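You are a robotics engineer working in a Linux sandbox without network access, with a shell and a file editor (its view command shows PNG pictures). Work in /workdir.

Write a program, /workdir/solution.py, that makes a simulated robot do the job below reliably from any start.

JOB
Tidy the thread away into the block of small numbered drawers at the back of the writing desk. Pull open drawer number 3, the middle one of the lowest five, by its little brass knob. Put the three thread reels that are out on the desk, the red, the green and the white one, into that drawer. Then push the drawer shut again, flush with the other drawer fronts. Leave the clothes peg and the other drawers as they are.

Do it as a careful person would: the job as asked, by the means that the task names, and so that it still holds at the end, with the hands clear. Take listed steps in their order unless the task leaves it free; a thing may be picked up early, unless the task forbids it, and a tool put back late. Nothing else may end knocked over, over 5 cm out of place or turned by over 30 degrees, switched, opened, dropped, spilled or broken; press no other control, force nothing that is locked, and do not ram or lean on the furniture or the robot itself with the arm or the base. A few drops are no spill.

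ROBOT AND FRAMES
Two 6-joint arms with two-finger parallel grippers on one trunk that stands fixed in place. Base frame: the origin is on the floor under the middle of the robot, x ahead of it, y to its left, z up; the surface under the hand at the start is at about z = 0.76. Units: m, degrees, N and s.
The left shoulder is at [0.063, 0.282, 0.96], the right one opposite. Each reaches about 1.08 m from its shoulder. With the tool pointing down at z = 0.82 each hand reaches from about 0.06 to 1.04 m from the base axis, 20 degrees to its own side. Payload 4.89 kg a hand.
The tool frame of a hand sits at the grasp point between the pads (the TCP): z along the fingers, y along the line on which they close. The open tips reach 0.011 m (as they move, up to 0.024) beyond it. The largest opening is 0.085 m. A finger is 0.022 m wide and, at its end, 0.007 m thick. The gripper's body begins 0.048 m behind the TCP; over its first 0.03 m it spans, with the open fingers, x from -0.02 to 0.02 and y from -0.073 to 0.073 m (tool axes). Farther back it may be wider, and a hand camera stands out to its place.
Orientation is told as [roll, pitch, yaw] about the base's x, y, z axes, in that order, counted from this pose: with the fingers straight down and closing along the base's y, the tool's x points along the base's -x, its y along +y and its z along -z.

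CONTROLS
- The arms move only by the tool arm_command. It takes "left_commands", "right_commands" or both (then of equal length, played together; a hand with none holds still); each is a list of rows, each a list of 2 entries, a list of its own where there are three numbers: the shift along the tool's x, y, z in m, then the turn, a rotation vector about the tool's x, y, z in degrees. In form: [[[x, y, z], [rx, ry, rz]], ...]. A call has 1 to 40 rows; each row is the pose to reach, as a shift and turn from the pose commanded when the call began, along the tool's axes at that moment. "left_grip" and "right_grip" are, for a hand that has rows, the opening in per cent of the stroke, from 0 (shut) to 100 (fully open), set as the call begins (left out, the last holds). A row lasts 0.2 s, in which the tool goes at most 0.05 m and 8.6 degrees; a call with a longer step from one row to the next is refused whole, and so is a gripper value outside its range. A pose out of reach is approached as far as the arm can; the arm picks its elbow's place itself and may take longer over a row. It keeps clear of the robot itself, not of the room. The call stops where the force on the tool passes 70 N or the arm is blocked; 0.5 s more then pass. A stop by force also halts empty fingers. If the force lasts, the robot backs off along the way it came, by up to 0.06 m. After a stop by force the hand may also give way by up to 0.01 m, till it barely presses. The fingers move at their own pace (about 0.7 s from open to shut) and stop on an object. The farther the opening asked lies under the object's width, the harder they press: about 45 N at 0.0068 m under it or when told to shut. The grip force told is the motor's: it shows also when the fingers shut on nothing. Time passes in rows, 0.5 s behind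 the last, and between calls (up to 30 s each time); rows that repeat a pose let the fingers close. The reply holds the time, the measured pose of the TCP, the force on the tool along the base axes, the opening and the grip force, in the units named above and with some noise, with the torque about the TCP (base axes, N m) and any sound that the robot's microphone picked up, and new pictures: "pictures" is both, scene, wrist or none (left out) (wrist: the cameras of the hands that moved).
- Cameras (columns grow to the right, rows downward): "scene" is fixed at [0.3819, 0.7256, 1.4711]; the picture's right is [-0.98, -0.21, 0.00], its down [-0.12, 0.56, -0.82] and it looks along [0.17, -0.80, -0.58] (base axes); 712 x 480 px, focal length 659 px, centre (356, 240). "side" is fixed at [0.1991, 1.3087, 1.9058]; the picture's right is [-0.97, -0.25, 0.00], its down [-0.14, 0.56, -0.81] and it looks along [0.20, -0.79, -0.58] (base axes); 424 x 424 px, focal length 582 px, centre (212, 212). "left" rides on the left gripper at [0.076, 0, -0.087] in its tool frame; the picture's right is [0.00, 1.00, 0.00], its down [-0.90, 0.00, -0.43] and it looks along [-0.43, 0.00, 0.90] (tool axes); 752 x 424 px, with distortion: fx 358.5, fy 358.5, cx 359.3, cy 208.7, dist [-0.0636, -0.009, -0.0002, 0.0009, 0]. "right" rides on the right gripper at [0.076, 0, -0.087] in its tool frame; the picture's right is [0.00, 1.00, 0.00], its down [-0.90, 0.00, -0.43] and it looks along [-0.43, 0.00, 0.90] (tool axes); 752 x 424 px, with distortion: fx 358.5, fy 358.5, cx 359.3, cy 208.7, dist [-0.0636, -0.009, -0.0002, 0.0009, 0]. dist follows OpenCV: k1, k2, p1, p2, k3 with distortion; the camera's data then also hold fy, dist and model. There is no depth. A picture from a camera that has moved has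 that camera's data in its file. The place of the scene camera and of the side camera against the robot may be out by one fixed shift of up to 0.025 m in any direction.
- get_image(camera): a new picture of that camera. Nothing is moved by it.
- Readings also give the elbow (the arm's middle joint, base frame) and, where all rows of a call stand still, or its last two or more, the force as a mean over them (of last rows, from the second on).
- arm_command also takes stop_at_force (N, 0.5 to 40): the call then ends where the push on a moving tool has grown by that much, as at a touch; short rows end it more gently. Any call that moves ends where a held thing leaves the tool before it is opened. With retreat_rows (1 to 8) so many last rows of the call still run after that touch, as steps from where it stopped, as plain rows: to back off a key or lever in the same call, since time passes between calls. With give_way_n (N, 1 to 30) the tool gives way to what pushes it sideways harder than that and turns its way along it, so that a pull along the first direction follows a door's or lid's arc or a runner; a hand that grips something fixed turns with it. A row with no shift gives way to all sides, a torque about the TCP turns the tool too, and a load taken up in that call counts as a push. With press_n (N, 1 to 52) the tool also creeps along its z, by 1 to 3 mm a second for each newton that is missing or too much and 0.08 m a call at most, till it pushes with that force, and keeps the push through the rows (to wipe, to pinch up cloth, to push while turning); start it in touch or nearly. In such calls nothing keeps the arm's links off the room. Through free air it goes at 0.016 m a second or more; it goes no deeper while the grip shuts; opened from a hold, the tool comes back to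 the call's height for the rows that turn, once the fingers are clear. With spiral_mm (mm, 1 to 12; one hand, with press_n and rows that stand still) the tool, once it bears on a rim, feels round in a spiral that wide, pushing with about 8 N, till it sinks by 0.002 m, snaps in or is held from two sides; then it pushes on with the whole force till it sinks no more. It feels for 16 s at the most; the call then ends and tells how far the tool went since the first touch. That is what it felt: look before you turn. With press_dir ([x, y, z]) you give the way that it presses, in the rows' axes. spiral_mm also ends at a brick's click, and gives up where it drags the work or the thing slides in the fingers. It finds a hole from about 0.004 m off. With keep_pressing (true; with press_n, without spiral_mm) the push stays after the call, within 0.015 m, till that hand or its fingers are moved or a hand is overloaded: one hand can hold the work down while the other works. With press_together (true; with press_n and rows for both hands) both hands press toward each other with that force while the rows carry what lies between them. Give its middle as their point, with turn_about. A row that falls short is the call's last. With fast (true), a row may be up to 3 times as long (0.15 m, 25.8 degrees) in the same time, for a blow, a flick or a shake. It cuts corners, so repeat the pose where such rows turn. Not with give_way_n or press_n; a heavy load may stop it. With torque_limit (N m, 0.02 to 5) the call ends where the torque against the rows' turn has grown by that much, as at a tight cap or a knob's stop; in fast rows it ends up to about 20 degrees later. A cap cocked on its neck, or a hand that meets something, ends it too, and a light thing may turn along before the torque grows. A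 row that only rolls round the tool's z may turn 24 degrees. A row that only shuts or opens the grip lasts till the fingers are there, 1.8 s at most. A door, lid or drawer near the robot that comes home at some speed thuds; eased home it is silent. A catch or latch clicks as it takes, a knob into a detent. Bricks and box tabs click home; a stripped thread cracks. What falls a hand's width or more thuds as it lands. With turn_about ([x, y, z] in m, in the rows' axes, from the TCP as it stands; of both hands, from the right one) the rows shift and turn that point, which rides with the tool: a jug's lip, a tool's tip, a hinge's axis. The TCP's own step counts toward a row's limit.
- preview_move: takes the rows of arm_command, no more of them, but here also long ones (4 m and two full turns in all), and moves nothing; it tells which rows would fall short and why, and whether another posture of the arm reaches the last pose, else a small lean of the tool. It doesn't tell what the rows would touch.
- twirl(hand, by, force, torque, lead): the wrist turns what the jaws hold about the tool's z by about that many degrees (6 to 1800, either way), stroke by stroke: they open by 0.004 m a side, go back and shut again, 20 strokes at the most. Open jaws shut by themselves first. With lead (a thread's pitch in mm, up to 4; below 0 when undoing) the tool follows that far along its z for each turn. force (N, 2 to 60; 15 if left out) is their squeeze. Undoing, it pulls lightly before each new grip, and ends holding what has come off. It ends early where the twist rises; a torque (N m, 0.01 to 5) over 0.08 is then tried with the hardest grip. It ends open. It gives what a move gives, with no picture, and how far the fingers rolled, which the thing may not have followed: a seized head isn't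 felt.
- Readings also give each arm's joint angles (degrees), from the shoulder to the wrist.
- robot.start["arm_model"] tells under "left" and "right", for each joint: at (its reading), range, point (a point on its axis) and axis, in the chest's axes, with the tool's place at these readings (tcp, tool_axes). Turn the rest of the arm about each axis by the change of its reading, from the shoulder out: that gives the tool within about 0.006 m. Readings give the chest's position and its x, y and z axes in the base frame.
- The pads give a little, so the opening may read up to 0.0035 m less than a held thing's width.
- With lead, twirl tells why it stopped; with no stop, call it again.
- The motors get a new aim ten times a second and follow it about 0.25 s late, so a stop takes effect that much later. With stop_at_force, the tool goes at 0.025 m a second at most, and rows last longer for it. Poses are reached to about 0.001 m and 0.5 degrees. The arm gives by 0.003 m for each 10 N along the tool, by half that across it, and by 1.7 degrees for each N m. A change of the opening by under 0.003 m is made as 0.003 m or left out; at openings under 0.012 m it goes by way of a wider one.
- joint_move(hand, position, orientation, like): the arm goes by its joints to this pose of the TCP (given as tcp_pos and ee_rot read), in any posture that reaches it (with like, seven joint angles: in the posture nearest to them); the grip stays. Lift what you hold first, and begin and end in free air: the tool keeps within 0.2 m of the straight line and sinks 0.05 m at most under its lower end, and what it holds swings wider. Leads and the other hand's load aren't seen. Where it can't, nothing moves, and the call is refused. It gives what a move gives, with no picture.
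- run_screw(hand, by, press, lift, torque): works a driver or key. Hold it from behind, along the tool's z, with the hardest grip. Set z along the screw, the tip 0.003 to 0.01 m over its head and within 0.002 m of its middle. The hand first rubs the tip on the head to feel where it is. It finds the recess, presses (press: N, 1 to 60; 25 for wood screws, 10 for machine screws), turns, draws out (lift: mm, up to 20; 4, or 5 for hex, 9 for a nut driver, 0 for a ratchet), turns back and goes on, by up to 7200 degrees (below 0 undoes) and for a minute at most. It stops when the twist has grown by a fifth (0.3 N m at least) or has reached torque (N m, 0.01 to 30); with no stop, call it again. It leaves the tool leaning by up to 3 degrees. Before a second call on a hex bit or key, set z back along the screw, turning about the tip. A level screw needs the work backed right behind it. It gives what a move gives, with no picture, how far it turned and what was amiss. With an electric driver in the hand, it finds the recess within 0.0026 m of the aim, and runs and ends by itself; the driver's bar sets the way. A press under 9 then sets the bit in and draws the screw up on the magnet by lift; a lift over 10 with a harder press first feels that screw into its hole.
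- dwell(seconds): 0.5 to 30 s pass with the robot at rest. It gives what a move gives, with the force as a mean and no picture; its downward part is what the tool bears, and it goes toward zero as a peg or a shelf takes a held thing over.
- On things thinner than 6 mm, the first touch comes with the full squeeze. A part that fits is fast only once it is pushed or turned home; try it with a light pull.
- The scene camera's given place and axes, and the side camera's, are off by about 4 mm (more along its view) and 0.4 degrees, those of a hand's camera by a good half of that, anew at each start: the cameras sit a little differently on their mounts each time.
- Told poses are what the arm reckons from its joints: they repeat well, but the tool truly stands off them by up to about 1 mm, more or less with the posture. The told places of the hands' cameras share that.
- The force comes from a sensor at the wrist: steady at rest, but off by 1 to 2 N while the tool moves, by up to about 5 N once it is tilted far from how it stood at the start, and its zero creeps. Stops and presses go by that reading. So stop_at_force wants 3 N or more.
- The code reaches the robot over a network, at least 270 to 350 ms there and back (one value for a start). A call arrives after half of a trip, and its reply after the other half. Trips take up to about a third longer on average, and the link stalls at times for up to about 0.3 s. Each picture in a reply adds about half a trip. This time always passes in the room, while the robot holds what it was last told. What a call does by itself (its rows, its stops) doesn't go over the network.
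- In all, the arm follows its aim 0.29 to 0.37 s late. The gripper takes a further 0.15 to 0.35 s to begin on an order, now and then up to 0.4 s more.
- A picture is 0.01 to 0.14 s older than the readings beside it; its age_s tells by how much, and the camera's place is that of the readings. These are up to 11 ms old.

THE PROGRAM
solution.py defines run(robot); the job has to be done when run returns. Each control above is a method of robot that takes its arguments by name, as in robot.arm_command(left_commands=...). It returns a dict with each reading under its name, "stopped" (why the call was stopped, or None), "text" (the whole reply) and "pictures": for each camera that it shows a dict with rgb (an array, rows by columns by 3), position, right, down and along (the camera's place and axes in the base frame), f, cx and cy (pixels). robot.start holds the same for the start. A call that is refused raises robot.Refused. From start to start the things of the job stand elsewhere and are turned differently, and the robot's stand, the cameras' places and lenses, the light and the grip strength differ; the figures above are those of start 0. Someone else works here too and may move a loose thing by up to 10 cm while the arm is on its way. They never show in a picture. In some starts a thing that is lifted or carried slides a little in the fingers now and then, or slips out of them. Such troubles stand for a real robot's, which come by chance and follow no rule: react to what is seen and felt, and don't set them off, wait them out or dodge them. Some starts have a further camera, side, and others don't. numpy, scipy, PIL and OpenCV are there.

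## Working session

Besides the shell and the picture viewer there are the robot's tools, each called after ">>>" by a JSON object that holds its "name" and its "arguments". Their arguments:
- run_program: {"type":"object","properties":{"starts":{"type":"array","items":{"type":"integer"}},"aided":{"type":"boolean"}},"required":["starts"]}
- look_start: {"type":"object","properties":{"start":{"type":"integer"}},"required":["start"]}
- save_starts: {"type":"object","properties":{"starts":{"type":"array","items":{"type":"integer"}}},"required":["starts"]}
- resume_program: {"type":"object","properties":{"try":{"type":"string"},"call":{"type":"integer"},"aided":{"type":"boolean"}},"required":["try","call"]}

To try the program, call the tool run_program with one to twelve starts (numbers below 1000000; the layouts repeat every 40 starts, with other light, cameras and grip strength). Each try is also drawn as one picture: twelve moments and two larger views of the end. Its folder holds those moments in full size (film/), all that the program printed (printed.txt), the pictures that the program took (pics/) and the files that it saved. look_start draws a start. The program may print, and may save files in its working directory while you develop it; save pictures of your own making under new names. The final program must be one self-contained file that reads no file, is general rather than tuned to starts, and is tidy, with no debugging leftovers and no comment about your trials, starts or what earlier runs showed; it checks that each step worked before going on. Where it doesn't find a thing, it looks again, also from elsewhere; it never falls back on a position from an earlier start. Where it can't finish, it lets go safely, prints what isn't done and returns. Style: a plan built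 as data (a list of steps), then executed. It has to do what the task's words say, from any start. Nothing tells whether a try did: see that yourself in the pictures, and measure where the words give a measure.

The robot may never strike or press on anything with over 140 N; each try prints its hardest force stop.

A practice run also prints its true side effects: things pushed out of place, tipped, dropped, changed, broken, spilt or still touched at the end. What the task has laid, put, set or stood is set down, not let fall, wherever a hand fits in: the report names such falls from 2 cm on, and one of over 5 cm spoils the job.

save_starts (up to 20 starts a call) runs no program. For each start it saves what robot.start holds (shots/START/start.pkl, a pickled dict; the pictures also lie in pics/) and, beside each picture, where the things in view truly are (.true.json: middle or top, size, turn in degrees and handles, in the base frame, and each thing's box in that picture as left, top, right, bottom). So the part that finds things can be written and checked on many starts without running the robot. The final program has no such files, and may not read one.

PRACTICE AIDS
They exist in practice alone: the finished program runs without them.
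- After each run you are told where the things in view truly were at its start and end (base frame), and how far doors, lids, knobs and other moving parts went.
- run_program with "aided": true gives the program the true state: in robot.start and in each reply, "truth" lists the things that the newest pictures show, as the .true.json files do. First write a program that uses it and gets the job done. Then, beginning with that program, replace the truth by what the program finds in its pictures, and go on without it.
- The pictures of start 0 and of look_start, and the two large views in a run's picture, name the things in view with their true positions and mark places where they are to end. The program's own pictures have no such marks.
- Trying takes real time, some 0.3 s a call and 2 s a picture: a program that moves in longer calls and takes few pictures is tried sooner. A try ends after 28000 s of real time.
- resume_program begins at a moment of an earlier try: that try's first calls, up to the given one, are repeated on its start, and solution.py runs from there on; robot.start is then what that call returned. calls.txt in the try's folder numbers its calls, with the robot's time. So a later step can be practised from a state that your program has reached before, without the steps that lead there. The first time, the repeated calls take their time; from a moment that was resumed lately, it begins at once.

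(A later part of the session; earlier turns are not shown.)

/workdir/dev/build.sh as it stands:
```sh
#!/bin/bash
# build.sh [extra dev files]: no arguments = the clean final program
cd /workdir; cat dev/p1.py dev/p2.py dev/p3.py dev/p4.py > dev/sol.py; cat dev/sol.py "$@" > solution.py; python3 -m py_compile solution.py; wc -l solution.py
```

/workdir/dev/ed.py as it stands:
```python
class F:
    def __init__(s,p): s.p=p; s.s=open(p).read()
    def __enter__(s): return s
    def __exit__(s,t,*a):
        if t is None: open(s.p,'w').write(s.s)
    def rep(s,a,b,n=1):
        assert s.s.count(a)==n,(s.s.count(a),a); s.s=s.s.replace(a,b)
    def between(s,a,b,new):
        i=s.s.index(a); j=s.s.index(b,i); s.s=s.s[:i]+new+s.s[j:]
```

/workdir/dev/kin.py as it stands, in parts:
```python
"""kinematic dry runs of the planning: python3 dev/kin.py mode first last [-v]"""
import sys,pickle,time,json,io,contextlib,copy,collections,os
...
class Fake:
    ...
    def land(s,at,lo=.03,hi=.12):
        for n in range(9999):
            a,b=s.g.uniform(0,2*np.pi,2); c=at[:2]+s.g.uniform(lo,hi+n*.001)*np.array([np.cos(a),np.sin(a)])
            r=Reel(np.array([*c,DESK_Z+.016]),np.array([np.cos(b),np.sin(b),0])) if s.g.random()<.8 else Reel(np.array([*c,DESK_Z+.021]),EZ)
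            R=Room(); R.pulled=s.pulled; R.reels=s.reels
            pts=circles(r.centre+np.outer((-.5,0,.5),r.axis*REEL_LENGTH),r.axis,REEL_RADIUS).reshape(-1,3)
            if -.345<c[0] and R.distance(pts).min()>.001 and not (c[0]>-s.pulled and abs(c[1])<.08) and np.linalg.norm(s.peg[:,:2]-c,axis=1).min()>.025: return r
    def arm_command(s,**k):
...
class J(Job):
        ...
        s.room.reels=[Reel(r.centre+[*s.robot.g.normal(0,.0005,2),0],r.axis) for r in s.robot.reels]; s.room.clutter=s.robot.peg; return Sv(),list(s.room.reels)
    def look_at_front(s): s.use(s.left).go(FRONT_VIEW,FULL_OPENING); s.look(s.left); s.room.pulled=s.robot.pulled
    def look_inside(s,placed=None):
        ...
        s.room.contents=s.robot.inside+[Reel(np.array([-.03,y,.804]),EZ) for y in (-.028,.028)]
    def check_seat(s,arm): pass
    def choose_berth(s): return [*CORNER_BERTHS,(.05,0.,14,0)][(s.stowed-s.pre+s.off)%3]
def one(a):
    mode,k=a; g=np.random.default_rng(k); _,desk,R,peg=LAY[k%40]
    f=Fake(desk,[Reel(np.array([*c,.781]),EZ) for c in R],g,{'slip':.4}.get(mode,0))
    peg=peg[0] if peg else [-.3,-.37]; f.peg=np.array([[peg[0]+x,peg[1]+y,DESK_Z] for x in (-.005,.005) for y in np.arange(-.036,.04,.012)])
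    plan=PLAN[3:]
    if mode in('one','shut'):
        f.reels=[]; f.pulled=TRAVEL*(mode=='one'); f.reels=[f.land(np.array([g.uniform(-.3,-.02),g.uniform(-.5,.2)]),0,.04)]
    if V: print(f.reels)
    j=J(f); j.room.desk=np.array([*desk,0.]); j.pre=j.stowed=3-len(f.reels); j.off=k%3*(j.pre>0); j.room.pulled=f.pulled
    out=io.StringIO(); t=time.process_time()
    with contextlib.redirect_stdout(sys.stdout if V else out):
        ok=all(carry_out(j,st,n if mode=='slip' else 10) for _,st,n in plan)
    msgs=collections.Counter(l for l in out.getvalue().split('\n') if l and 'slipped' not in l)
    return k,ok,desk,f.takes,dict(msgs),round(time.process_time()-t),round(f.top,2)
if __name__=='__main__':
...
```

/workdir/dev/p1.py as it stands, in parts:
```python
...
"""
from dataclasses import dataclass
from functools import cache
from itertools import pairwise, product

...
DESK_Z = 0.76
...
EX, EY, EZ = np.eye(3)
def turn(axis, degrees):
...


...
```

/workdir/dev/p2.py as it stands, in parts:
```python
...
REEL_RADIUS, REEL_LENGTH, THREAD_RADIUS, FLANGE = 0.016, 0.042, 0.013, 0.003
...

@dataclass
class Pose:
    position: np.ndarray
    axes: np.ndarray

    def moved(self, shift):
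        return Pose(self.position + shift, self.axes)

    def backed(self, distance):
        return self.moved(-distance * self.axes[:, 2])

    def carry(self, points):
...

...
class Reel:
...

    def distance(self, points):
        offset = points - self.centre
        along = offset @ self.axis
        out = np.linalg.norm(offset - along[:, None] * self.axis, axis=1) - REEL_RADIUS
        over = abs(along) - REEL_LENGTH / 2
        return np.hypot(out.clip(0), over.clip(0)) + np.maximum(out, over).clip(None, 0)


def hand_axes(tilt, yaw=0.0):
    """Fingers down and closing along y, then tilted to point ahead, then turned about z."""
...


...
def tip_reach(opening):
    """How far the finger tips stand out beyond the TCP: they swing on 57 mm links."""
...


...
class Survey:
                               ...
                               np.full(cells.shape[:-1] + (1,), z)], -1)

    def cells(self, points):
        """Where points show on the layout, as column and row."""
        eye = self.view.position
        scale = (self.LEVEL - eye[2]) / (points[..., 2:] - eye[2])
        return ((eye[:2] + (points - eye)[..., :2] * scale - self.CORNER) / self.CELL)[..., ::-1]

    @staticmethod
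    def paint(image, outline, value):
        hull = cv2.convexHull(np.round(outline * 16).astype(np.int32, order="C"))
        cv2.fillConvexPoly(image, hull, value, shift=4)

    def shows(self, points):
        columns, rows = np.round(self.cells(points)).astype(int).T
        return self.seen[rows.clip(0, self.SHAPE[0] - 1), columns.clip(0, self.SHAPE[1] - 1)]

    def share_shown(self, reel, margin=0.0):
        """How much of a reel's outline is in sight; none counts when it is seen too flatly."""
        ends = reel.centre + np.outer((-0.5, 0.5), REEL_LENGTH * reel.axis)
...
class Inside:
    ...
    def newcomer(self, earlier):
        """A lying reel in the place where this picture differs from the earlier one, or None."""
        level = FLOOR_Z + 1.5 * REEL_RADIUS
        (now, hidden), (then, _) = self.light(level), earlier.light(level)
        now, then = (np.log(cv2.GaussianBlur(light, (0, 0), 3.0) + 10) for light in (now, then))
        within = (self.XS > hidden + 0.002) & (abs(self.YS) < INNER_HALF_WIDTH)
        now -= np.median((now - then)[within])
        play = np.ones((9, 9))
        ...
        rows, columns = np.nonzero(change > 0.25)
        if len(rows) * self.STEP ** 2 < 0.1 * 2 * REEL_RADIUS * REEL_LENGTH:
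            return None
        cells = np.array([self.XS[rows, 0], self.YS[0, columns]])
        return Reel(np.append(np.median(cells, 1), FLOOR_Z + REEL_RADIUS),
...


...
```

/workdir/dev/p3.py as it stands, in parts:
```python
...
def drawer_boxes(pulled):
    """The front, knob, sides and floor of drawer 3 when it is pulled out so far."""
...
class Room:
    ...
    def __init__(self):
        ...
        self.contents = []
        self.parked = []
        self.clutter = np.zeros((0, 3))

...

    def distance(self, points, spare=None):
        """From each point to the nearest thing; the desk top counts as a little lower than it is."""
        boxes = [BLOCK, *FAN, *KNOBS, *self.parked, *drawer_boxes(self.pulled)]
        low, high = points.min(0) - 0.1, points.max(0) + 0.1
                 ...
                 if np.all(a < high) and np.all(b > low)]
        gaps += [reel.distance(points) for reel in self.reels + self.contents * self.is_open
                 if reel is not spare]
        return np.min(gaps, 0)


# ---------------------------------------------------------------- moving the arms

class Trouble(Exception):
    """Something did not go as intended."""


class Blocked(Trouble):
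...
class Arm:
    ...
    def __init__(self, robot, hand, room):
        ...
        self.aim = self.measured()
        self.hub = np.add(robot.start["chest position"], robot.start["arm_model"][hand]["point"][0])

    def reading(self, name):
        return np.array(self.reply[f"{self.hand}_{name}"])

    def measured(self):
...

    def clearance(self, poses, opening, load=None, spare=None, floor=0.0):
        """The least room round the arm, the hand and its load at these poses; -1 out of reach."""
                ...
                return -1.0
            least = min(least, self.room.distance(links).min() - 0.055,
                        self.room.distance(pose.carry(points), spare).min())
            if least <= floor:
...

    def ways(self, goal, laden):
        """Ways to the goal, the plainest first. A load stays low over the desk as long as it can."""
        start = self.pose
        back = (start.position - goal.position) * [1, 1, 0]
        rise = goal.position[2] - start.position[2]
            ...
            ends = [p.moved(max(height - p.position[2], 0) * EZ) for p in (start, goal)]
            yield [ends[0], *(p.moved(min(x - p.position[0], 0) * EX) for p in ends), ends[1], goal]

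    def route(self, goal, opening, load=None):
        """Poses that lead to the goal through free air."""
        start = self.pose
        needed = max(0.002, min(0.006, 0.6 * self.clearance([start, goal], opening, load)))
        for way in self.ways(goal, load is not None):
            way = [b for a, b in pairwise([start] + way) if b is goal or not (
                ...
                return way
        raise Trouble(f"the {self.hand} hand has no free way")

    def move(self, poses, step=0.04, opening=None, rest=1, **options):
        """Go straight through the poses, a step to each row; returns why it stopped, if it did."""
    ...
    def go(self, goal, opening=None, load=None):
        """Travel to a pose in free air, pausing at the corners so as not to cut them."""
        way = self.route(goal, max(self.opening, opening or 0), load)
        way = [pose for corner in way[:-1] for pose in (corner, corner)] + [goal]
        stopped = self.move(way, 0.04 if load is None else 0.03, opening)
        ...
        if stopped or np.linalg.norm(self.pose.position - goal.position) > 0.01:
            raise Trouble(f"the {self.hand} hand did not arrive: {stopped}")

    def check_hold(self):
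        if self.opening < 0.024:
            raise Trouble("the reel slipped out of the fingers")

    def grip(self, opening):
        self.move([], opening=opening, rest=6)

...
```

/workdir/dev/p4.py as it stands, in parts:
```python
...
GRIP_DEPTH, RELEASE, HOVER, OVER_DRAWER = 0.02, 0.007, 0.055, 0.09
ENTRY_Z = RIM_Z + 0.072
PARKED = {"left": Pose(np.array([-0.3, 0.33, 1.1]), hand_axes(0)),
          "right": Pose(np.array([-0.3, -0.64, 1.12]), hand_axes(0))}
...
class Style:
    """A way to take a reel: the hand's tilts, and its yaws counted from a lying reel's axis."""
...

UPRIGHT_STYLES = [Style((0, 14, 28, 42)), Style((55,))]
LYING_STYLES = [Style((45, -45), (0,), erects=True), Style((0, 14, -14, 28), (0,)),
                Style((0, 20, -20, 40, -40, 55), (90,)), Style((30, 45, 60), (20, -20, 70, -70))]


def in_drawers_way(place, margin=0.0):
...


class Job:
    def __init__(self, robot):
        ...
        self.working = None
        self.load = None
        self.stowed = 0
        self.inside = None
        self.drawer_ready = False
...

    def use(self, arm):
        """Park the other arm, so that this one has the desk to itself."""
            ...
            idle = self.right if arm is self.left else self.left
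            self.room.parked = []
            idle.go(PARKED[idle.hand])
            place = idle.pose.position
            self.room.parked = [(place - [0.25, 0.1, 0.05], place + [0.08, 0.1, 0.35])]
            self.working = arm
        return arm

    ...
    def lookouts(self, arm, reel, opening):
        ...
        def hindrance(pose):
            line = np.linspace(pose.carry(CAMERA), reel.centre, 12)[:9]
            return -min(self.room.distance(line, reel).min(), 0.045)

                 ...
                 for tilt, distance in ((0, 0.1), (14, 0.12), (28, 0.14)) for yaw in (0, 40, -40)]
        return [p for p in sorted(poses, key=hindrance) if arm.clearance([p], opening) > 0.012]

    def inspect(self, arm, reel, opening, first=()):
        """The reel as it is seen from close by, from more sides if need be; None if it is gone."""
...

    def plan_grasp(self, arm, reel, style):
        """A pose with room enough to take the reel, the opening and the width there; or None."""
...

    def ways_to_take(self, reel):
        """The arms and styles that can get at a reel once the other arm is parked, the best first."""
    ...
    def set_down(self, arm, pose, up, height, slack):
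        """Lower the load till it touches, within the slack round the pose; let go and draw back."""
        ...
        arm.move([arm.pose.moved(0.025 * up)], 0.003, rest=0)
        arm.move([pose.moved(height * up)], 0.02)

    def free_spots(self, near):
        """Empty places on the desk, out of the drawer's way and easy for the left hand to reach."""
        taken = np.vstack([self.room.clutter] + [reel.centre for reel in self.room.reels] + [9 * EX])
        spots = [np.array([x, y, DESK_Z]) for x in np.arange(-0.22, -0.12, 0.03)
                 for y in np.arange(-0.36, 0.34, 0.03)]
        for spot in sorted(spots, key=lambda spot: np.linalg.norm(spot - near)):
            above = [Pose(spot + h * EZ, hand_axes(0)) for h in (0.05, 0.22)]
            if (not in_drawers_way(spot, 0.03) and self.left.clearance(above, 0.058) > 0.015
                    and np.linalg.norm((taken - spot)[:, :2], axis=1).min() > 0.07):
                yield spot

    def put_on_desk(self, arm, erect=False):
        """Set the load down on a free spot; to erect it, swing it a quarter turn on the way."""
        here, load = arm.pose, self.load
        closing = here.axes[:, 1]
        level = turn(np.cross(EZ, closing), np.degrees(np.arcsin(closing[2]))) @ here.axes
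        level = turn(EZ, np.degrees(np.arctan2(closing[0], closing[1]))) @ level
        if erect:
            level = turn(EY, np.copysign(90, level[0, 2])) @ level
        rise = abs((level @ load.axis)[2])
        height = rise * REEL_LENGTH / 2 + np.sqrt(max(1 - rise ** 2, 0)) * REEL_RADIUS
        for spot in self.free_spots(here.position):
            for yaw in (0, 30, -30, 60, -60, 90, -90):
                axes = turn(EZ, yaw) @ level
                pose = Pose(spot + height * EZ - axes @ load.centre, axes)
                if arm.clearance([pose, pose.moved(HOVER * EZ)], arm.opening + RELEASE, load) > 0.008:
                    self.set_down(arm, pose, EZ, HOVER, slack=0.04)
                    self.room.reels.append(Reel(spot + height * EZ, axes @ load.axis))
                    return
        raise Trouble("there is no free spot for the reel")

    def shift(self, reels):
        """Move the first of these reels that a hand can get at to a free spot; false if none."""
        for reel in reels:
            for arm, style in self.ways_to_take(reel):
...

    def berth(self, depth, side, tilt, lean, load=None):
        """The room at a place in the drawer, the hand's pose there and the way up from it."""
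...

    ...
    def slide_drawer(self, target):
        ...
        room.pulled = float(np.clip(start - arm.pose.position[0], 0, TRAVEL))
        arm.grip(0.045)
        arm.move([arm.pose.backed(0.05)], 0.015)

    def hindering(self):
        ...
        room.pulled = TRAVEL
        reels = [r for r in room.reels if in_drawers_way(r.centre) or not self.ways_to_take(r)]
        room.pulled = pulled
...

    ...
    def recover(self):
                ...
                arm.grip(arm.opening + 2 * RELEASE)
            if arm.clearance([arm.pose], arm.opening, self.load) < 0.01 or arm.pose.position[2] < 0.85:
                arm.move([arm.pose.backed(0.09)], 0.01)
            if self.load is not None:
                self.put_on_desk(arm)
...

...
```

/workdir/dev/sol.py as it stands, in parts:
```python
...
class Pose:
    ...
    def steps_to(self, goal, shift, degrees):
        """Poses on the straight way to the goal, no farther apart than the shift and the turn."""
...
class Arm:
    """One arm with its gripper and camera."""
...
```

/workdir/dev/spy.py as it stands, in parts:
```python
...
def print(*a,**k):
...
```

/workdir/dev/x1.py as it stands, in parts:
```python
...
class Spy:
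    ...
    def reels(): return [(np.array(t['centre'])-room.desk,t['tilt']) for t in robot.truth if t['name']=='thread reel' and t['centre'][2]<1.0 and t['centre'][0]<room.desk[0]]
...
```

```bash
cd /workdir; python3 - <<'E'
import sys; sys.path.insert(0,'dev')
from ed import F
with F('dev/p3.py') as f:
    f.rep("        self.parked = []\n","")
    f.rep("def distance(self, points, spare=None):","def distance(self, points, *more_boxes):")
    f.rep("*self.parked, *drawer_boxes(self.pulled)]","*drawer_boxes(self.pulled), *more_boxes]")
    f.rep('''self.contents * self.is_open
                 if reel is not spare]
        return np.min(gaps, 0)
''','''self.contents * self.is_open]
        return np.min(gaps, 0)

    @contextmanager
    def without(self, reel):
        """Leave a reel out of the obstacles while its handling is planned."""
        reels, self.reels = self.reels, [other for other in self.reels if other is not reel]
        try:
            yield
        finally:
            self.reels = reels
''')
    f.rep('''# ---------------------------------------------------------------- moving the arms
''','''# ---------------------------------------------------------------- moving the arms

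PARKED = {"left": Pose(np.array([-0.3, 0.33, 1.1]), hand_axes(0)),
          "right": Pose(np.array([-0.3, -0.64, 1.12]), hand_axes(0))}

''')
    f.rep('''["point"][0])
''','''["point"][0])
        other = PARKED["right" if hand == "left" else "left"].position
        self.other_arm = (other - [0.25, 0.1, 0.05], other + [0.08, 0.1, 0.35])
        self.way_out = None
''')
    f.rep("load=None, spare=None, floor=0.0","load=None, floor=0.0")
    f.rep('''self.room.distance(links).min() - 0.055,
                        self.room.distance(pose.carry(points), spare).min())''','''self.room.distance(links, self.other_arm).min() - 0.055,
                        self.room.distance(pose.carry(points), self.other_arm).min())''')
    f.rep('''    def ways(self, goal, laden):
        """Ways to the goal, the plainest first. A load stays low over the desk as long as it can."""
        start = self.pose
''','''    @staticmethod
    def ways(start, goal, laden):
        """Ways to the goal, the plainest first. A load stays low over the desk as long as it can."""
''')
    f.rep('''    def route(self, goal, opening, load=None):
        """Poses that lead to the goal through free air."""
        start = self.pose
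''','''    def route(self, start, goal, opening, load=None):
        """Poses that lead to the goal through free air, or None."""
''')
    f.rep("self.ways(goal, load is not None)","self.ways(start, goal, load is not None)")
    f.rep('''        raise Trouble(f"the {self.hand} hand has no free way")
''','''        return None
''')
    f.rep('''        way = self.route(goal, max(self.opening, opening or 0), load)
''','''        way = self.route(self.pose, goal, max(self.opening, opening or 0), load)
        if way is None:
            raise Trouble(f"the {self.hand} hand has no free way")
        self.way_out = None
''')
    f.rep('''hand did not arrive: {stopped}")
''','''hand did not arrive: {stopped}")
        self.way_out = goal

    def back_out(self):
        """Return straight to the pose in free air from which the hand went to work."""
        if self.way_out is not None:
            self.move([self.way_out], 0.015)
''')
with F('dev/p1.py') as f:
    f.rep("from dataclasses","from contextlib import contextmanager\nfrom dataclasses")
with F('dev/p4.py') as f:
    f.between('PARKED = {','FRONT_VIEW','')
    f.rep('''            self.room.parked = []
            idle.go(PARKED[idle.hand])
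            place = idle.pose.position
            self.room.parked = [(place - [0.25, 0.1, 0.05], place + [0.08, 0.1, 0.35])]
''','''            idle.go(PARKED[idle.hand])
''')
    f.rep("self.room.distance(line, reel).min()","self.room.distance(line).min()")
    f.rep('''        return [p for p in sorted(poses, key=hindrance) if arm.clearance([p], opening) > 0.012]
''','''        with self.room.without(reel):
            poses.sort(key=hindrance)
        return [pose for pose in poses if arm.clearance([pose], opening) > 0.012]
''')
    f.rep('''UPRIGHT_STYLES =''','''@dataclass
class Grasp:
    """The hand's pose and opening at a reel, and the reel as it then sits in the tool frame."""
    pose: Pose
    opening: float
    width: float
    load: Reel


UPRIGHT_STYLES =''')
    f.between("    def plan_grasp(","    def check_seat(",'''    def plan_grasp(self, arm, reel, style, least=0.004):
        """A roomy grasp in this style, else the roomiest with the least room that will do, or None."""
        if reel.upright:
            spot, cover = reel.centre + (REEL_LENGTH - GRIP_DEPTH) / 2 * EZ, GRIP_DEPTH / 2
            yaws = style.yaws
        else:
            spot, cover = reel.centre, 0.007
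            heading = np.degrees(np.arctan2(reel.axis[1], reel.axis[0]))
            yaws = sorted(((heading + yaw + flip) % 360 - 180 for yaw in style.yaws
                           for flip in (0, 180)), key=abs)
        best, most = None, least
        for play, tilt, yaw in product((0.026, 0.012), style.tilts, yaws):
            axes = hand_axes(tilt, yaw)
            along = abs(axes[:, 1] @ reel.axis)
            width, axis = ((REEL_LENGTH, EY) if along > 0.7
                           else (2 * REEL_RADIUS, reel.axis @ axes * [1, 0, 1]))
            pose = Pose(spot, axes).backed(tip_reach(width) - cover)
            load = Reel((reel.centre - pose.position) @ axes, axis / np.linalg.norm(axis))
            grasp = Grasp(pose, play + 2 * reel.extent(axes[:, 1]), width, load)
            way = [pose, pose.backed(0.02), pose.backed(HOVER), pose.backed(HOVER).moved(0.08 * EZ)]
            with self.room.without(reel):
                room = arm.clearance(way, grasp.opening)
            if room > 0.009:
                return grasp
            if room > most:
                best, most = grasp, room
        return best

    def take(self, arm, reel, style):
        """Look at the reel afresh from close by, then grip and lift it."""
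        def plan():
            planned = self.plan_grasp(arm, reel, style, least=0.002)
            if planned is None:
                raise Trouble("there is no room to take the reel")
            return planned

        self.use(arm)
        grasp, upright = plan(), reel.upright
        steep = grasp.pose.axes[2, 2] < -0.95
        reel = self.inspect(arm, reel, grasp.opening, [grasp.pose.backed(HOVER)] if steep else [])
        if reel is None or reel.upright != upright:
            raise Trouble("the reel is no longer where it was")
        grasp = plan()
        arm.go(grasp.pose.backed(HOVER), grasp.opening)
        self.room.reels.remove(reel)
        if arm.move([grasp.pose], 0.005, stop_at_force=6):
            raise Trouble("the fingers met something on the way down")
        arm.grip(0.0)
        if abs(arm.opening - grasp.width) > 0.006:
            raise Trouble("the fingers did not shut on the reel")
        self.load, self.taken_at = grasp.load, grasp.pose
        arm.back_out()
        arm.check_hold()

''')
    f.rep("        arm.move([pose.moved(height * up)], 0.02)\n","        arm.back_out()\n")
    f.rep("        arm.move([arm.pose.backed(0.05)], 0.015)\n","        arm.back_out()\n")
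    f.rep("""        arm.grip(0.045)
""","""        arm.way_out = arm.pose.backed(0.05)
        arm.grip(0.045)
""")
    f.rep("        self.load = None\n        self.stowed = 0","        self.load = None\n        self.taken_at = None\n        self.stowed = 0")
    f.between("    def put_on_desk(","    def berth(",'''    def plan_rest(self, arm, here, load, erect):
        """A pose within reach from here that has the load on a free spot, or None.

        To erect the load, the hand swings a quarter turn; one that stays lying is to point ahead.
        """
        closing = here.axes[:, 1]
        level = turn(np.cross(EZ, closing), np.degrees(np.arcsin(closing[2]))) @ here.axes
        heading = -np.degrees(np.arctan2(closing[0], closing[1]))
        level = turn(EZ, -heading) @ level
        if erect:
            level = turn(EY, np.copysign(90, level[0, 2])) @ level
        yaws = sorted(range(-120, 121, 30), key=lambda yaw: (
            abs((turn(EZ, yaw) @ level @ load.axis)[1]) > 0.6, abs(yaw - heading / 2)))
        height, opening = load.extent(level[2]), 2 * load.extent(EY) + RELEASE
        for spot, yaw in product(islice(self.free_spots(here.position), 30), yaws):
            axes = turn(EZ, yaw) @ level
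            pose = Pose(spot + height * EZ - axes @ load.centre, axes)
            if (arm.clearance([pose, pose.moved(HOVER * EZ)], opening, load) > 0.008
                    and arm.route(here, pose.moved(HOVER * EZ), opening, load)):
                return pose
        return None

    def put_on_desk(self, arm, erect=False):
        """Set the load down on a free spot or, failing that, where it was taken."""
        load, pose = self.load, self.plan_rest(arm, arm.pose, self.load, erect) or self.taken_at
        self.set_down(arm, pose, EZ, HOVER, slack=0.04)
        self.room.reels.append(Reel(pose.carry(load.centre), pose.axes @ load.axis))

    def way_to_shift(self, reel):
        """The best arm and style to take a reel and bring it to a free spot, or None."""
        styles = UPRIGHT_STYLES if reel.upright else LYING_STYLES
        with self.room.without(reel):
            for style, arm in product(styles, self.arms.values()):
                grasp = self.plan_grasp(arm, reel, style)
                if grasp and self.plan_rest(arm, grasp.pose.backed(HOVER), grasp.load, style.erects):
                    return arm, style
        return None

    def shift(self, reels):
        """Move the first of these reels that a hand can get at to a free spot; false if none."""
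        for reel in reels:
            if way := self.way_to_shift(reel):
                arm, style = way
                self.take(arm, reel, style)
                self.put_on_desk(arm, style.erects)
                return True
        return False

''')
    f.rep("not self.ways_to_take(r)]","not self.way_to_shift(r)]")
    f.rep('''            if arm.clearance([arm.pose], arm.opening, self.load) < 0.01 or arm.pose.position[2] < 0.85:
                arm.move([arm.pose.backed(0.09)], 0.01)
''','''            arm.back_out()
''')
with F('dev/p1.py') as f: f.rep("import pairwise, product","import islice, pairwise, product")
with F('dev/p2.py') as f:
    f.rep('''    def distance(self, points):
        offset''','''    def extent(self, direction):
        """How far the reel reaches from its centre along a unit vector."""
        along = min(abs(self.axis @ direction), 1)
        return along * REEL_LENGTH / 2 + np.sqrt(1 - along ** 2) * REEL_RADIUS

    def distance(self, points):
        offset''')
with F('dev/kin.py') as f: f.rep("'slipped' not in l)","'slipped' not in l and ('Pushing' not in l or not ok))")
E
bash dev/build.sh dev/spy.py; time python3 dev/kin.py one 0 400
```

```text
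1336 solution.py
31 False [0.888, 0.02]  {'Pushing the drawer in for a moment to ge': 10} (4, 0)
51 True [0.838, 0.02] lL[ -37 -254] lL[-131 -180] lU[-189 -210] {'Trouble: there is no room to take the re': 1} (1, np.float64(0.13))
79 False [0.838, 0.02]  {'Pushing the drawer in for a moment to ge': 10} (4, 0)
106 False [0.688, 0.02]  {'Pushing the drawer in for a moment to ge': 10} (4, 0)
111 True [0.888, 0.02] lL[-288 -383] lU[-220 -180] {'Trouble: the left hand has no free way.': 1} (1, np.float64(0.13))
161 False [0.738, 0.17] lL[-167   30] lL[-220  179] lL[-220  180] lL[-221  180] lL[-220  180] lL[-220  179] lL[-220  179] lL[-220  180] lL[-220  180] {} (2, np.float64(0.06))
201 True [0.738, 0.17] lL[ -50 -122] lU[-130 -180] {'Trouble: the left hand has no free way.': 1} (2, np.float64(0.13))
215 False [0.788, 0.07]  {'Pushing the drawer in for a moment to ge': 10} (4, 0)
251 True [0.838, 0.02] lL[-141  145] lU[-190  180] {'Trouble: the left hand has no free way.': 2} (1, np.float64(0.13))
316 False [0.838, 0.22]  {'Pushing the drawer in for a moment to ge': 10} (5, 0)
390 False [0.788, 0.17]  {'Trouble: the left hand has no free way.': 10} (5, 0)
ok 393 of 400 takes [  6  49 262  82   0   0   0   0   0   0   1] cpu 0.7025 5 high 0
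real	2m21.577s
user	4m38.012s
sys	0m1.906s
```

```bash
cd /workdir; for k in 215 316; do python3 dev/kin.py one $k $((k+1)) -v 2>/dev/null| head -1; done; for k in 390 251 111 201; do echo; python3 dev/kin.py one $k $((k+1)) -v 2>/dev/null| grep -m1 -B5 Trouble; done; python3 dev/kin.py one 161 162 -v 2>/dev/null| sed -n '1p;4,24p'
```

```text
[Reel(centre=array([-0.024, -0.469,  0.776]), axis=array([ 0.6, -0.8,  0. ]), shown=1.0)]
[Reel(centre=array([-0.017, -0.463,  0.781]), axis=array([0., 0., 1.]), shown=1.0)]

[Reel(centre=array([-0.123,  0.14 ,  0.776]), axis=array([-1.   ,  0.003,  0.   ]), shown=1.0)]
    r 2 [-0.3  -0.64  1.12] [0. 0. 0.] 0.0853 
    l 13 [-0.2   0.    0.99] [ 0. -8.  0.] 0.0853 
    l 6 [-0.093  0.     1.   ] [0. 0. 0.] 0.0853 
Trouble: the left hand has no free way.

[Reel(centre=array([-0.141,  0.145,  0.776]), axis=array([-0.694,  0.72 ,  0.   ]), shown=1.0)]
    r 2 [-0.3  -0.64  1.12] [0. 0. 0.] 0.0853 
    l 13 [-0.2   0.    0.99] [ 0. -8.  0.] 0.0853 
    l 6 [-0.093 -0.     1.   ] [0. 0. 0.] 0.0853 
Trouble: the left hand has no free way.

    l 9 [-0.226 -0.19   0.807] [   0.   45. -120.] 0.0308 
    l 37 [-0.226 -0.19   0.791] [   0.   45. -120.] 0.0308 force
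    l 6 [-0.226 -0.19   0.791] [   0.   45. -120.] 0.0378 
    l 9 [-0.226 -0.19   0.816] [   0.   45. -120.] 0.0378 
    l 4 [-0.226 -0.19   0.847] [   0.   45. -120.] 0.0378 
Trouble: the left hand has no free way.

[Reel(centre=array([-0.05 , -0.122,  0.776]), axis=array([-0.838, -0.546,  0.   ]), shown=1.0)]
    r 2 [-0.3  -0.64  1.12] [0. 0. 0.] 0.0853 
    l 13 [-0.2   0.    0.99] [ 0. -8.  0.] 0.0853 
    l 6 [-0.093  0.     1.   ] [0. 0. 0.] 0.0853 
    l 10 [-0.1   -0.165  0.9  ] [  0. -28.  40.] 0.044 
Trouble: the left hand has no free way.
[Reel(centre=array([-0.167,  0.03 ,  0.776]), axis=array([-0.07 ,  0.998,  0.   ]), shown=1.0)]
    l 6 [-0.093  0.     1.   ] [0. 0. 0.] 0.0853 
    l 7 [-0.196  0.03   0.892] [  0. -14.   0.] 0.054 
    l 7 [-0.211  0.027  0.83 ] [ -0. -40.   4.] 0.054 
    l 13 [-0.176  0.029  0.788] [ -0. -40.   4.] 0.054 
    l 6 [-0.176  0.029  0.788] [ -0. -40.   4.] 0.0419 
    l 5 [-0.211  0.027  0.83 ] [ -0. -40.   4.] 0.0419 
    l 11 [-0.225  0.172  0.843] [ -0. -40.  60.] 0.0419 
    l 9 [-0.225  0.172  0.803] [  0. -40.  60.] 0.0419 
    l 37 [-0.225  0.172  0.787] [  0. -40.  60.] 0.0419 force
    l 6 [-0.225  0.172  0.787] [  0. -40.  60.] 0.0489 
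    l 9 [-0.225  0.172  0.812] [  0. -40.  60.] 0.0489 
    l 4 [-0.225  0.172  0.843] [  0. -40.  60.] 0.0489 
    l 16 [-0.22   0.18   0.847] [ -0.   0. -30.] 0.058 
    l 4 [-0.22   0.18   0.847] [ -0.   0. -30.] 0.058 
    l 13 [-0.22   0.18   0.792] [  0.   0. -30.] 0.058 
    l 6 [-0.22   0.18   0.792] [  0.   0. -30.] 0.0308 
    l 5 [-0.22   0.18   0.847] [  0.   0. -30.] 0.0308 
    l 4 [-0.22   0.18   0.847] [  0.   0. -30.] 0.0308 
    l 9 [-0.22   0.18   0.807] [  0.   0. -30.] 0.0308 
    l 37 [-0.22   0.18   0.792] [  0.   0. -30.] 0.0308 force
    l 6 [-0.22   0.18   0.792] [  0.   0. -30.] 0.0378 
```

```bash
cd /workdir; cat > dev/kd.py <<'E'
import sys; sys.path.insert(0,'dev')
from kin import *
import traceback
r0=Arm.route
def rr(s,start,goal,op,load=None):
    w=r0(s,start,goal,op,load)
    if w is None and traceback.extract_stack()[-2].name=='go':
        e=lambda p:Rotation.from_matrix(p.axes@hand_axes(0).T).as_euler('xyz',degrees=True).round()
        P=lambda *a:print(*a,file=sys.stderr)
        P([f.name for f in traceback.extract_stack()[-5:-1]],start.position,e(start),goal.position,e(goal),op,s.clearance([start],op,load),s.clearance([goal],op,load))
        for way in list(s.ways(start,goal,load is not None))[3::4]:
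            for p in (p for a,b in pairwise([start]+way) for p in a.steps_to(b,.015,6)):
                c=s.clearance([p],op,load)
                if c<.006: P('   ',p.position,e(p),round(c,4)); break
        raise SystemExit
    return w
Arm.route=rr
for k in sys.argv[2:]:
    try: one((sys.argv[1],int(k)))
    except SystemExit: pass
E
python3 dev/kd.py one 390 251 201 111
```

```text
['shift', 'take', 'inspect', 'go'] [-0.093  0.     1.   ] [0. 0. 0.] [-0.123  0.141  0.876] [0. 0. 0.] 0.08529999999999999 0.031780497164141365 0.0
    [-0.123  0.141  0.876] [0. 0. 0.] 0.0
    [-0.123  0.141  0.876] [0. 0. 0.] 0.0
    [-0.123  0.141  0.876] [0. 0. 0.] 0.0
['shift', 'take', 'inspect', 'go'] [-0.093 -0.     1.   ] [0. 0. 0.] [-0.142  0.145  0.876] [0. 0. 0.] 0.08529999999999999 0.031780497164141316 0.0016754575081476637
    [-0.142  0.145  0.876] [0. 0. 0.] 0.0017
    [-0.142  0.145  0.876] [0. 0. 0.] 0.0017
    [-0.142  0.145  0.876] [0. 0. 0.] 0.0017
['stow_reels', 'shift', 'take', 'go'] [-0.1   -0.165  0.9  ] [  0. -28.  40.] [-0.092 -0.149  0.826] [  -0.   45. -147.] 0.044000000000000025 0.04314432933249571 0.021273024434085935
    [-0.096 -0.157  1.05 ] [-35.   7. 122.] -1.0
    [-0.14  -0.157  1.05 ] [-34.   4. 117.] -1.0
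    [-0.24  -0.158  1.05 ] [-34.   0. 112.] -1.0
['stow', 'take', 'inspect', 'go'] [-0.226 -0.19   0.847] [   0.   45. -120.] [-0.22 -0.18  0.86] [0. 0. 0.] 0.05800000000000001 0.02754962847794764 0.04104834759403879
    [-0.226 -0.19   0.92 ] [   0.   45. -120.] -1.0
    [-0.226 -0.19   0.92 ] [   0.   45. -120.] -1.0
    [-0.226 -0.19   0.92 ] [   0.   45. -120.] -1.0
```

```bash
cd /workdir; python3 - <<'E'
import sys; sys.path.insert(0,'dev')
from ed import F
with F('dev/p3.py') as f:
    f.rep('''        if way is None:
            raise Trouble(f"the {self.hand} hand has no free way")
''','''        if way is None and opening and opening < self.opening:
            self.grip(opening)
            way = self.route(self.pose, goal, opening)
        if way is None:
            raise Trouble(f"the {self.hand} hand has no free way")
''')
    f.rep('''            yield [ends[0], *(p.moved(min(x - p.position[0], 0) * EX) for p in ends), ends[1], goal]
''','''            yield [ends[0], *(p.moved(min(x - p.position[0], 0) * EX) for p in ends), ends[1], goal]
        for end, height in product((start, goal), (0.04, 0.08)):
            upright = Pose(end.position + height * EZ, hand_axes(0))
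            yield [start.moved(height * EZ), upright, goal.moved(height * EZ), goal]
''')
with F('dev/p4.py') as f:
    f.between("    def free_spots(","    def put_on_desk(",'''    def free_spots(self, near):
        """Empty places on the desk out of the drawer's way, the nearest first."""
        taken = np.vstack([self.room.clutter] + [reel.centre for reel in self.room.reels])
        spots = [np.array([x, y, DESK_Z]) for x in np.arange(-0.22, -0.12, 0.03)
                 for y in np.arange(-0.36, 0.34, 0.03)]
        return [spot for spot in sorted(spots, key=lambda spot: np.linalg.norm(spot - near))
                if not in_drawers_way(spot, 0.03)
                and np.all(np.linalg.norm((taken - spot)[:, :2], axis=1) > 0.07)]

    def plan_rest(self, arm, here, load, erect):
        """A pose in reach from here that has the load on a free spot, handy for the left hand.

        To erect the load, the hand swings a quarter turn. None if there is no such pose.
        """
        closing = here.axes[:, 1]
        level = turn(np.cross(EZ, closing), np.degrees(np.arcsin(closing[2]))) @ here.axes
        heading = -np.degrees(np.arctan2(closing[0], closing[1]))
        level = turn(EZ, -heading) @ level
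        if erect:
            level = turn(EY, np.copysign(90, level[0, 2])) @ level
        yaws = sorted(range(-120, 121, 30), key=lambda yaw: abs(yaw - heading / 2))
        height, opening = load.extent(level[2]), 2 * load.extent(EY) + RELEASE
        for spot, yaw in product(self.free_spots(here.position), yaws):
            axes = turn(EZ, yaw) @ level
            reel = Reel(spot + height * EZ, axes @ load.axis)
            pose = Pose(reel.centre - axes @ load.centre, axes)
            way = [pose.moved(rise * EZ) for rise in (0, HOVER, HOVER + 0.08)]
            if (abs(reel.axis[1]) < 0.6 and arm.clearance(way, opening, load) > 0.008
                    and self.plan_grasp(self.left, reel, FROM_ABOVE if reel.upright else ERECT, 0.009)
                    and arm.route(here, way[1], opening, load)):
                return pose
        return None

''')
    f.rep('''UPRIGHT_STYLES = [Style((0, 14, 28, 42)), Style((55,))]
LYING_STYLES = [Style((45, -45), (0,), erects=True), Style((0, 14, -14, 28), (0,)),
                Style((0, 20, -20, 40, -40, 55), (90,)), Style((30, 45, 60), (20, -20, 70, -70))]
''','''FROM_ABOVE, ERECT = Style((14,), (0,)), Style((45, -45), (0,), erects=True)
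UPRIGHT_STYLES = [Style((0, 14, 28, 42)), Style((55,))]
LYING_STYLES = [ERECT, Style((0, 14, -14, 28), (0,)), Style((0, 20, -20, 40, -40, 55), (90,)),
                Style((30, 45, 60), (20, -20, 70, -70))]
''')
with F('dev/p1.py') as f: f.rep("import islice, pairwise, product","import pairwise, product")
with F('dev/kin.py') as f:
    f.rep("if -.345<c[0] and","if -.345<c[0] and not (c[0]>-.065 and c[1]<-.44) and")
    f.rep("round(f.top,2)","round(float(f.top),2)")
E
bash dev/build.sh dev/spy.py; time python3 dev/kin.py one 0 1000
```

```text
1343 solution.py
51 True [0.838, 0.02] lL[ -37 -254] lL[-131 -240] lU[-189 -271] lU[-220 -270] {'Trouble: there is no room to take the re': 1} (1, 0.13)
72 False [0.838, 0.02] rU[ -89 -477] lU[-190 -331] lU[-220 -329] lU[-219 -329] lU[-220 -330] lU[-220 -330] lU[-219 -330] lU[-220 -331] lU[-220 -330] {} (1, 0.06)
79 False [0.838, 0.02] rL[ -48 -417] lU[-189 -330] lU[-219 -330] lU[-220 -330] lU[-220 -330] lU[-220 -330] lU[-220 -330] lU[-220 -329] lU[-220 -330] {} (1, 0.05)
129 False [0.838, 0.07] lL[-167 -355] lU[-190 -330] lU[-191 -330] lU[-190 -331] lU[-189 -330] lU[-191 -330] lU[-191 -330] lU[-190 -331] lU[-190 -330] {} (2, 0.06)
289 False [0.838, 0.07] lL[ -74 -398] lL[-160 -330] lU[-190 -360] lU[-190 -360] lU[-190 -361] lU[-190 -360] lU[-190 -360] lU[-191 -360] lU[-190 -359] {} (1, 0.06)
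327 False [0.788, 0.02] rL[-148 -358] lU[-190 -360] lU[-220 -360] lU[-220 -360] lU[-220 -360] lU[-220 -360] lU[-220 -360] lU[-221 -360] lU[-219 -360] {} (1, 0.06)
440 False [0.738, 0.17]  {'Pushing the drawer in for a moment to ge': 10} (5, 0.0)
445 False [0.788, 0.02] rL[-156 -504] lU[-190 -330] lU[-190 -331] lU[-190 -330] lU[-190 -330] lU[-191 -331] lU[-190 -330] lU[-190 -331] lU[-190 -330] {} (2, 0.05)
451 False [0.838, 0.02] rL[-169 -378] lU[-219 -330] lU[-220 -330] lU[-220 -330] lU[-220 -330] lU[-220 -330] lU[-220 -330] lU[-220 -330] lU[-220 -330] {} (1, 0.05)
452 False [0.888, 0.17]  {'Pushing the drawer in for a moment to ge': 10} (4, 0.0)
508 False [0.888, 0.12] rL[ -51 -352] lL[-130 -330] lU[-160 -360] lU[-160 -361] lU[-160 -360] lU[-160 -360] lU[-160 -360] lU[-161 -360] lU[-160 -360] {} (1, 0.06)
519 False [0.838, 0.02] lU[-266 -491] lU[-220 -329] lU[-220 -330] lU[-220 -329] lU[-220 -330] lU[-220 -330] lU[-220 -331] lU[-220 -330] lU[-220 -330] {} (1, 0.05)
525 False [0.788, 0.02] rU[ -70 -475] lU[-161 -331] lU[-191 -330] lU[-190 -330] lU[-190 -330] lU[-191 -330] lU[-190 -331] lU[-190 -329] lU[-190 -330] {} (2, 0.06)
537 True [0.688, 0.12] rL[-213  131] lU[-220  180] {'Trouble: there is no room to take the re': 1} (1, 0.13)
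558 False [0.888, 0.12] rL[-128 -391] lU[-130 -270] lU[-130 -270] lU[-130 -271] lU[-129 -270] lU[-130 -269] lU[-130 -270] lU[-130 -271] lU[-131 -270] {} (2, 0.06)
592 False [0.838, 0.02] rL[-282 -434] lU[-220 -330] lU[-220 -330] lU[-221 -331] lU[-220 -331] lU[-220 -329] lU[-220 -330] lU[-219 -330] lU[-220 -330] {} (1, 0.06)
598 False [0.888, 0.12]  {'Pushing the drawer in for a moment to ge': 10} (6, 0.0)
609 False [0.838, 0.07] lL[-130 -413] lU[-190 -360] lU[-190 -360] lU[-190 -360] lU[-190 -360] lU[-189 -360] lU[-190 -360] lU[-191 -360] lU[-190 -359] {} (1, 0.05)
645 False [0.788, 0.02] lL[-139 -382] lL[-130 -360] lU[-191 -330] lU[-190 -330] lU[-189 -330] lU[-190 -330] lU[-190 -330] lU[-190 -330] lU[-189 -330] {} (2, 0.06)
673 False [0.788, 0.12]  {'Pushing the drawer in for a moment to ge': 10} (5, 0.0)
679 False [0.838, 0.02] rL[-195 -398] lU[-220 -330] lU[-219 -331] lU[-220 -330] lU[-220 -331] lU[-219 -330] lU[-220 -330] lU[-219 -330] lU[-220 -330] {} (1, 0.05)
693 False [0.788, 0.02]  {'Pushing the drawer in for a moment to ge': 10} (4, 0.0)
712 False [0.838, 0.02] rL[-203 -383] lU[-220 -330] lU[-219 -330] lU[-219 -329] lU[-221 -331] lU[-220 -330] lU[-220 -330] lU[-220 -330] lU[-219 -330] {} (1, 0.05)
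749 False [0.688, 0.07]  {'Pushing the drawer in for a moment to ge': 10} (8, 0.0)
765 False [0.788, 0.02] lU[-130 -367] lU[-160 -329] lU[-190 -329] lU[-190 -330] lU[-190 -330] lU[-190 -330] lU[-189 -330] lU[-190 -330] lU[-190 -330] {} (2, 0.05)
786 False [0.688, 0.02]  {'Pushing the drawer in for a moment to ge': 10} (5, 0.0)
792 False [0.838, 0.02] rL[-119 -356] lU[-190 -330] lU[-220 -331] lU[-221 -330] lU[-220 -330] lU[-220 -330] lU[-220 -330] lU[-220 -330] lU[-220 -330] {} (1, 0.06)
832 False [0.838, 0.02] rU[ -38 -435] lU[-191 -331] lU[-220 -330] lU[-220 -330] lU[-219 -329] lU[-220 -331] lU[-220 -330] lU[-220 -330] lU[-221 -331] {} (1, 0.05)
843 False [0.688, 0.071]  {'Pushing the drawer in for a moment to ge': 10} (5, 0.0)
872 False [0.838, 0.02]  {'Pushing the drawer in for a moment to ge': 10} (4, 0.0)
873 False [0.788, 0.12]  {'Pushing the drawer in for a moment to ge': 10} (5, 0.0)
898 False [0.788, 0.12]  {'Pushing the drawer in for a moment to ge': 10} (4, 0.0)
906 True [0.688, 0.02] lL[ -39 -405] lL[-160 -300] lU[-220 -330] {'Trouble: the left hand has no free way.': 1} (4, 0.13)
912 False [0.838, 0.02] rL[ -37 -331] lL[-131 -330] lU[-190 -300] lU[-220 -301] lU[-220 -300] lU[-220 -300] lU[-220 -300] lU[-221 -300] lU[-219 -300] {} (2, 0.06)
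952 False [0.838, 0.02] lL[-272 -289] lU[-219 -300] lU[-220 -300] lU[-220 -300] lU[-220 -299] lU[-220 -300] lU[-220 -300] lU[-220 -299] lU[-221 -300] {} (1, 0.06)
969 False [0.838, 0.07] rL[ -65 -364] lU[-160 -360] lU[-190 -361] lU[-190 -360] lU[-191 -360] lU[-191 -360] lU[-190 -360] lU[-190 -360] lU[-190 -360] {} (1, 0.06)
973 False [0.788, 0.02] rL[-187 -445] lU[-189 -360] lU[-221 -359] lU[-220 -360] lU[-220 -360] lU[-220 -360] lU[-220 -361] lU[-220 -361] lU[-220 -360] {} (1, 0.06)
985 True [0.788, 0.071] rL[-231 -481] lU[-220 -360] {'Trouble: there is no room to take the re': 1} (1, 0.13)
999 False [0.838, 0.02] rU[ -83 -386] lU[-160 -299] lU[-190 -300] lU[-221 -300] lU[-220 -300] lU[-220 -300] lU[-220 -299] lU[-220 -299] lU[-220 -300] {} (2, 0.06)
ok 965 of 1000 takes [ 11 134 645 172   9   3   1   1   0   0  24] cpu 0.423 8 high 2
real	4m30.651s
user	8m51.386s
sys	0m4.218s
```

```bash
cd /workdir; time python3 dev/kin.py slip 0 240; time python3 dev/kin.py shut 0 300
```

```text
34 False [0.688, 0.17] lU[-201 -422] slip {'Trouble: the left hand has no free way.': 29} (1, 0.05)
42 False [0.788, 0.17] lU[-156 -238] lU[-141 -341] lU[ -67 -272] slip {'Trouble: the left hand has no free way.': 27} (1, 0.13)
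47 False [0.788, 0.02] lU[-90 -92] lU[-160 -180] slip lU[-148 -320] lU[-190 -330] slip lL[-217 -405] slip rL[-156 -384] {} (5, 0.13)
62 False [0.788, 0.22] lU[-159  -45] slip lU[-202 -211] lU[-177 -414] slip {'Trouble: the left hand has no free way.': 28} (1, 0.13)
74 False [0.688, 0.17] lU[-201 -422] slip {'Trouble: the left hand has no free way.': 29} (1, 0.05)
86 False [0.888, 0.17] lU[-317  -99] lU[-191 -182] lU[ -68 -221] slip {'Trouble: the left hand has no free way.': 27} (1, 0.13)
87 False [0.788, 0.02] lU[-90 -92] slip lU[-148 -320] slip lL[-222 -340] lU[-220 -360] lU[-220 -360] lU[-220 -360] lU[-220 -359] {} (5, 0.06)
122 False [0.788, 0.17] lU[-156 -238] lU[-141 -341] lU[ -67 -272] slip {'Trouble: the left hand has no free way.': 27} (1, 0.13)
153 False [0.788, 0.12] lU[-145  -78] lU[-230  -90] slip lU[-190 -180] slip {'Trouble: the left hand has no free way.': 28} (1, 0.05)
222 False [0.788, 0.22] lU[-159  -45] slip lU[-202 -211] lU[-177 -414] slip {'Trouble: the left hand has no free way.': 28} (1, 0.13)
239 False [0.838, 0.02] lU[-270  -97] slip lU[-221 -169] slip lU[-116 -116] lU[-206 -420] slip rL[-186 -349] lU[-220 -330] {} (4, 0.13)
ok 229 of 240 takes [ 0  0  2 23 34 10 25 23 12 11 21 10 10 10 12  9  6  3  5  1  1  0  0  0  1  0  1  1  1  0  1  0  0  1  1  2  1  2] cpu 1.5541666666666667 6 high 0
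72 False [0.838, 0.02] rU[ -89 -477] lU[-190 -330] lU[-219 -330] lU[-220 -330] lU[-220 -330] lU[-220 -329] lU[-221 -331] lU[-220 -330] lU[-220 -331] {} (1, 0.06)
79 False [0.838, 0.02] rL[ -48 -417] lU[-189 -330] lU[-220 -330] lU[-220 -330] lU[-220 -330] lU[-220 -330] lU[-219 -330] lU[-220 -330] lU[-220 -330] {} (1, 0.05)
129 False [0.838, 0.07] lL[-167 -355] lU[-190 -330] lU[-191 -330] lU[-190 -330] lU[-190 -330] lU[-190 -330] lU[-191 -330] lU[-189 -330] lU[-190 -330] {} (2, 0.06)
289 False [0.838, 0.07] lL[ -74 -398] lL[-161 -331] lU[-190 -360] lU[-191 -360] lU[-190 -361] lU[-190 -361] lU[-190 -360] lU[-189 -360] lU[-190 -360] {} (1, 0.06)
ok 296 of 300 takes [  0  26 221  45   4   0   0   0   0   0   4] cpu 0.30666666666666664 2 high 0
real	3m9.292s
user	6m7.919s
sys	0m4.683s

real	1m15.742s
user	2m27.881s
sys	0m1.516s
```

```bash
cd /workdir; python3 - <<'E'
import sys; sys.path.insert(0,'dev')
from ed import F
with F('dev/p3.py') as f:
    f.rep('''        way = self.route(self.pose, goal, max(self.opening, opening or 0), load)
        if way is None and opening and opening < self.opening:
            self.grip(opening)
            way = self.route(self.pose, goal, opening)
''','''        narrow, wide = sorted([self.opening, opening or self.opening])
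        way = self.route(self.pose, goal, wide, load)
        if way is None and narrow < wide:
            self.grip(narrow)
            self.go(goal)
            self.grip(opening)
            return
''')
with F('dev/p4.py') as f:
    f.rep("FROM_ABOVE, ERECT = Style((14,), (0,)), Style((45, -45), (0,), erects=True)","ERECT = Style((45, -45), (0,), erects=True)\nSTOWING_STYLES = [Style((0,), (0,)), Style((14,), (0,))]")
    f.rep('''                    and self.plan_grasp(self.left, reel, FROM_ABOVE if reel.upright else ERECT, 0.009)
''','''                    and all(self.plan_grasp(self.left, reel, style, 0.009)
                            for style in (STOWING_STYLES if reel.upright else [ERECT]))
''')
E
bash dev/build.sh dev/spy.py; for k in 440 452 598 673 693 749 786 843 872 873 898; do python3 dev/kin.py one $k $((k+1)) -v 2>/dev/null| head -1; done; python3 dev/kd.py slip 34 42 62 153; python3 dev/kd.py one 906
```

```text
1348 solution.py
[Reel(centre=array([-0.069, -0.47 ,  0.776]), axis=array([-0.176, -0.984,  0.   ]), shown=1.0)]
[Reel(centre=array([-0.042, -0.42 ,  0.776]), axis=array([ 0.286, -0.958,  0.   ]), shown=1.0)]
[Reel(centre=array([-0.026,  0.218,  0.781]), axis=array([0., 0., 1.]), shown=1.0)]
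[Reel(centre=array([-0.021, -0.142,  0.781]), axis=array([0., 0., 1.]), shown=1.0)]
[Reel(centre=array([-0.049, -0.417,  0.776]), axis=array([-0.934, -0.358,  0.   ]), shown=1.0)]
[Reel(centre=array([-0.037, -0.395,  0.781]), axis=array([0., 0., 1.]), shown=1.0)]
[Reel(centre=array([-0.026, -0.403,  0.776]), axis=array([-0.205, -0.979,  0.   ]), shown=1.0)]
[Reel(centre=array([-0.027, -0.388,  0.776]), axis=array([0.595, 0.804, 0.   ]), shown=1.0)]
[Reel(centre=array([-0.032, -0.426,  0.776]), axis=array([-0.684, -0.729,  0.   ]), shown=1.0)]
[Reel(centre=array([-0.03 , -0.431,  0.776]), axis=array([-0.86, -0.51,  0.  ]), shown=1.0)]
[Reel(centre=array([-0.027, -0.43 ,  0.776]), axis=array([-0.446,  0.895,  0.   ]), shown=1.0)]['stow_reels', 'open_drawer', 'look_at_front', 'go'] [-0.124 -0.135  0.86 ] [0. 0. 0.] [-0.2   0.    0.99] [ 0. -8.  0.] 0.0853 0.0 0.21075414047930216
    [-0.124 -0.135  0.875] [0. 0. 0.] 0.0
    [-0.124 -0.135  0.875] [0. 0. 0.] 0.0
    [-0.124 -0.135  0.875] [0. 0. 0.] 0.0
    [-0.124 -0.135  0.874] [0. 0. 0.] 0.0
['stow_reels', 'open_drawer', 'look_at_front', 'go'] [-0.11  -0.14   0.858] [ -0. -14.   0.] [-0.2   0.    0.99] [ 0. -8.  0.] 0.0853 0.0 0.17636663599029737
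    [-0.11  -0.14   0.873] [ -0. -14.   0.] 0.0
    [-0.11  -0.14   0.873] [ -0. -14.   0.] 0.0
    [-0.11  -0.14   0.873] [ -0. -14.   0.] 0.0
    [-0.11  -0.14   0.871] [ -0. -14.   0.] 0.0
['stow_reels', 'open_drawer', 'look_at_front', 'go'] [-0.118 -0.137  0.86 ] [0. 0. 0.] [-0.2   0.    0.99] [ 0. -8.  0.] 0.0853 0.0 0.17651921051376324
    [-0.118 -0.137  0.875] [0. 0. 0.] 0.0
    [-0.118 -0.137  0.875] [0. 0. 0.] 0.0
    [-0.118 -0.137  0.875] [0. 0. 0.] 0.0
    [-0.118 -0.137  0.874] [0. 0. 0.] 0.0
['stow_reels', 'open_drawer', 'look_at_front', 'go'] [-0.157 -0.122  0.86 ] [  0.   0. -40.] [-0.2   0.    0.99] [ 0. -8.  0.] 0.0853 0.0 0.19180319021262693
    [-0.157 -0.122  0.874] [  0.   0. -40.] 0.0
    [-0.157 -0.122  0.874] [  0.   0. -40.] 0.0
    [-0.157 -0.122  0.874] [  0.   0. -40.] 0.0
    [-0.157 -0.122  0.873] [  0.   0. -40.] 0.0
['shift', 'take', 'inspect', 'go'] [-0.093 -0.     1.   ] [0. 0. 0.] [-0.105 -0.405  0.9  ] [  0. -28.   0.] 0.08529999999999999 0.031780497164141316 0.0012927335776200533
    [-0.103 -0.362  1.05 ] [  0. -25.   0.] -1.0
    [-0.14  -0.391  1.05 ] [  0. -27.   0.] -1.0
    [-0.186 -0.405  1.05 ] [  0. -28.   0.] -1.0
    [-0.101 -0.289  1.008] [0. 0. 0.] -1.0
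```

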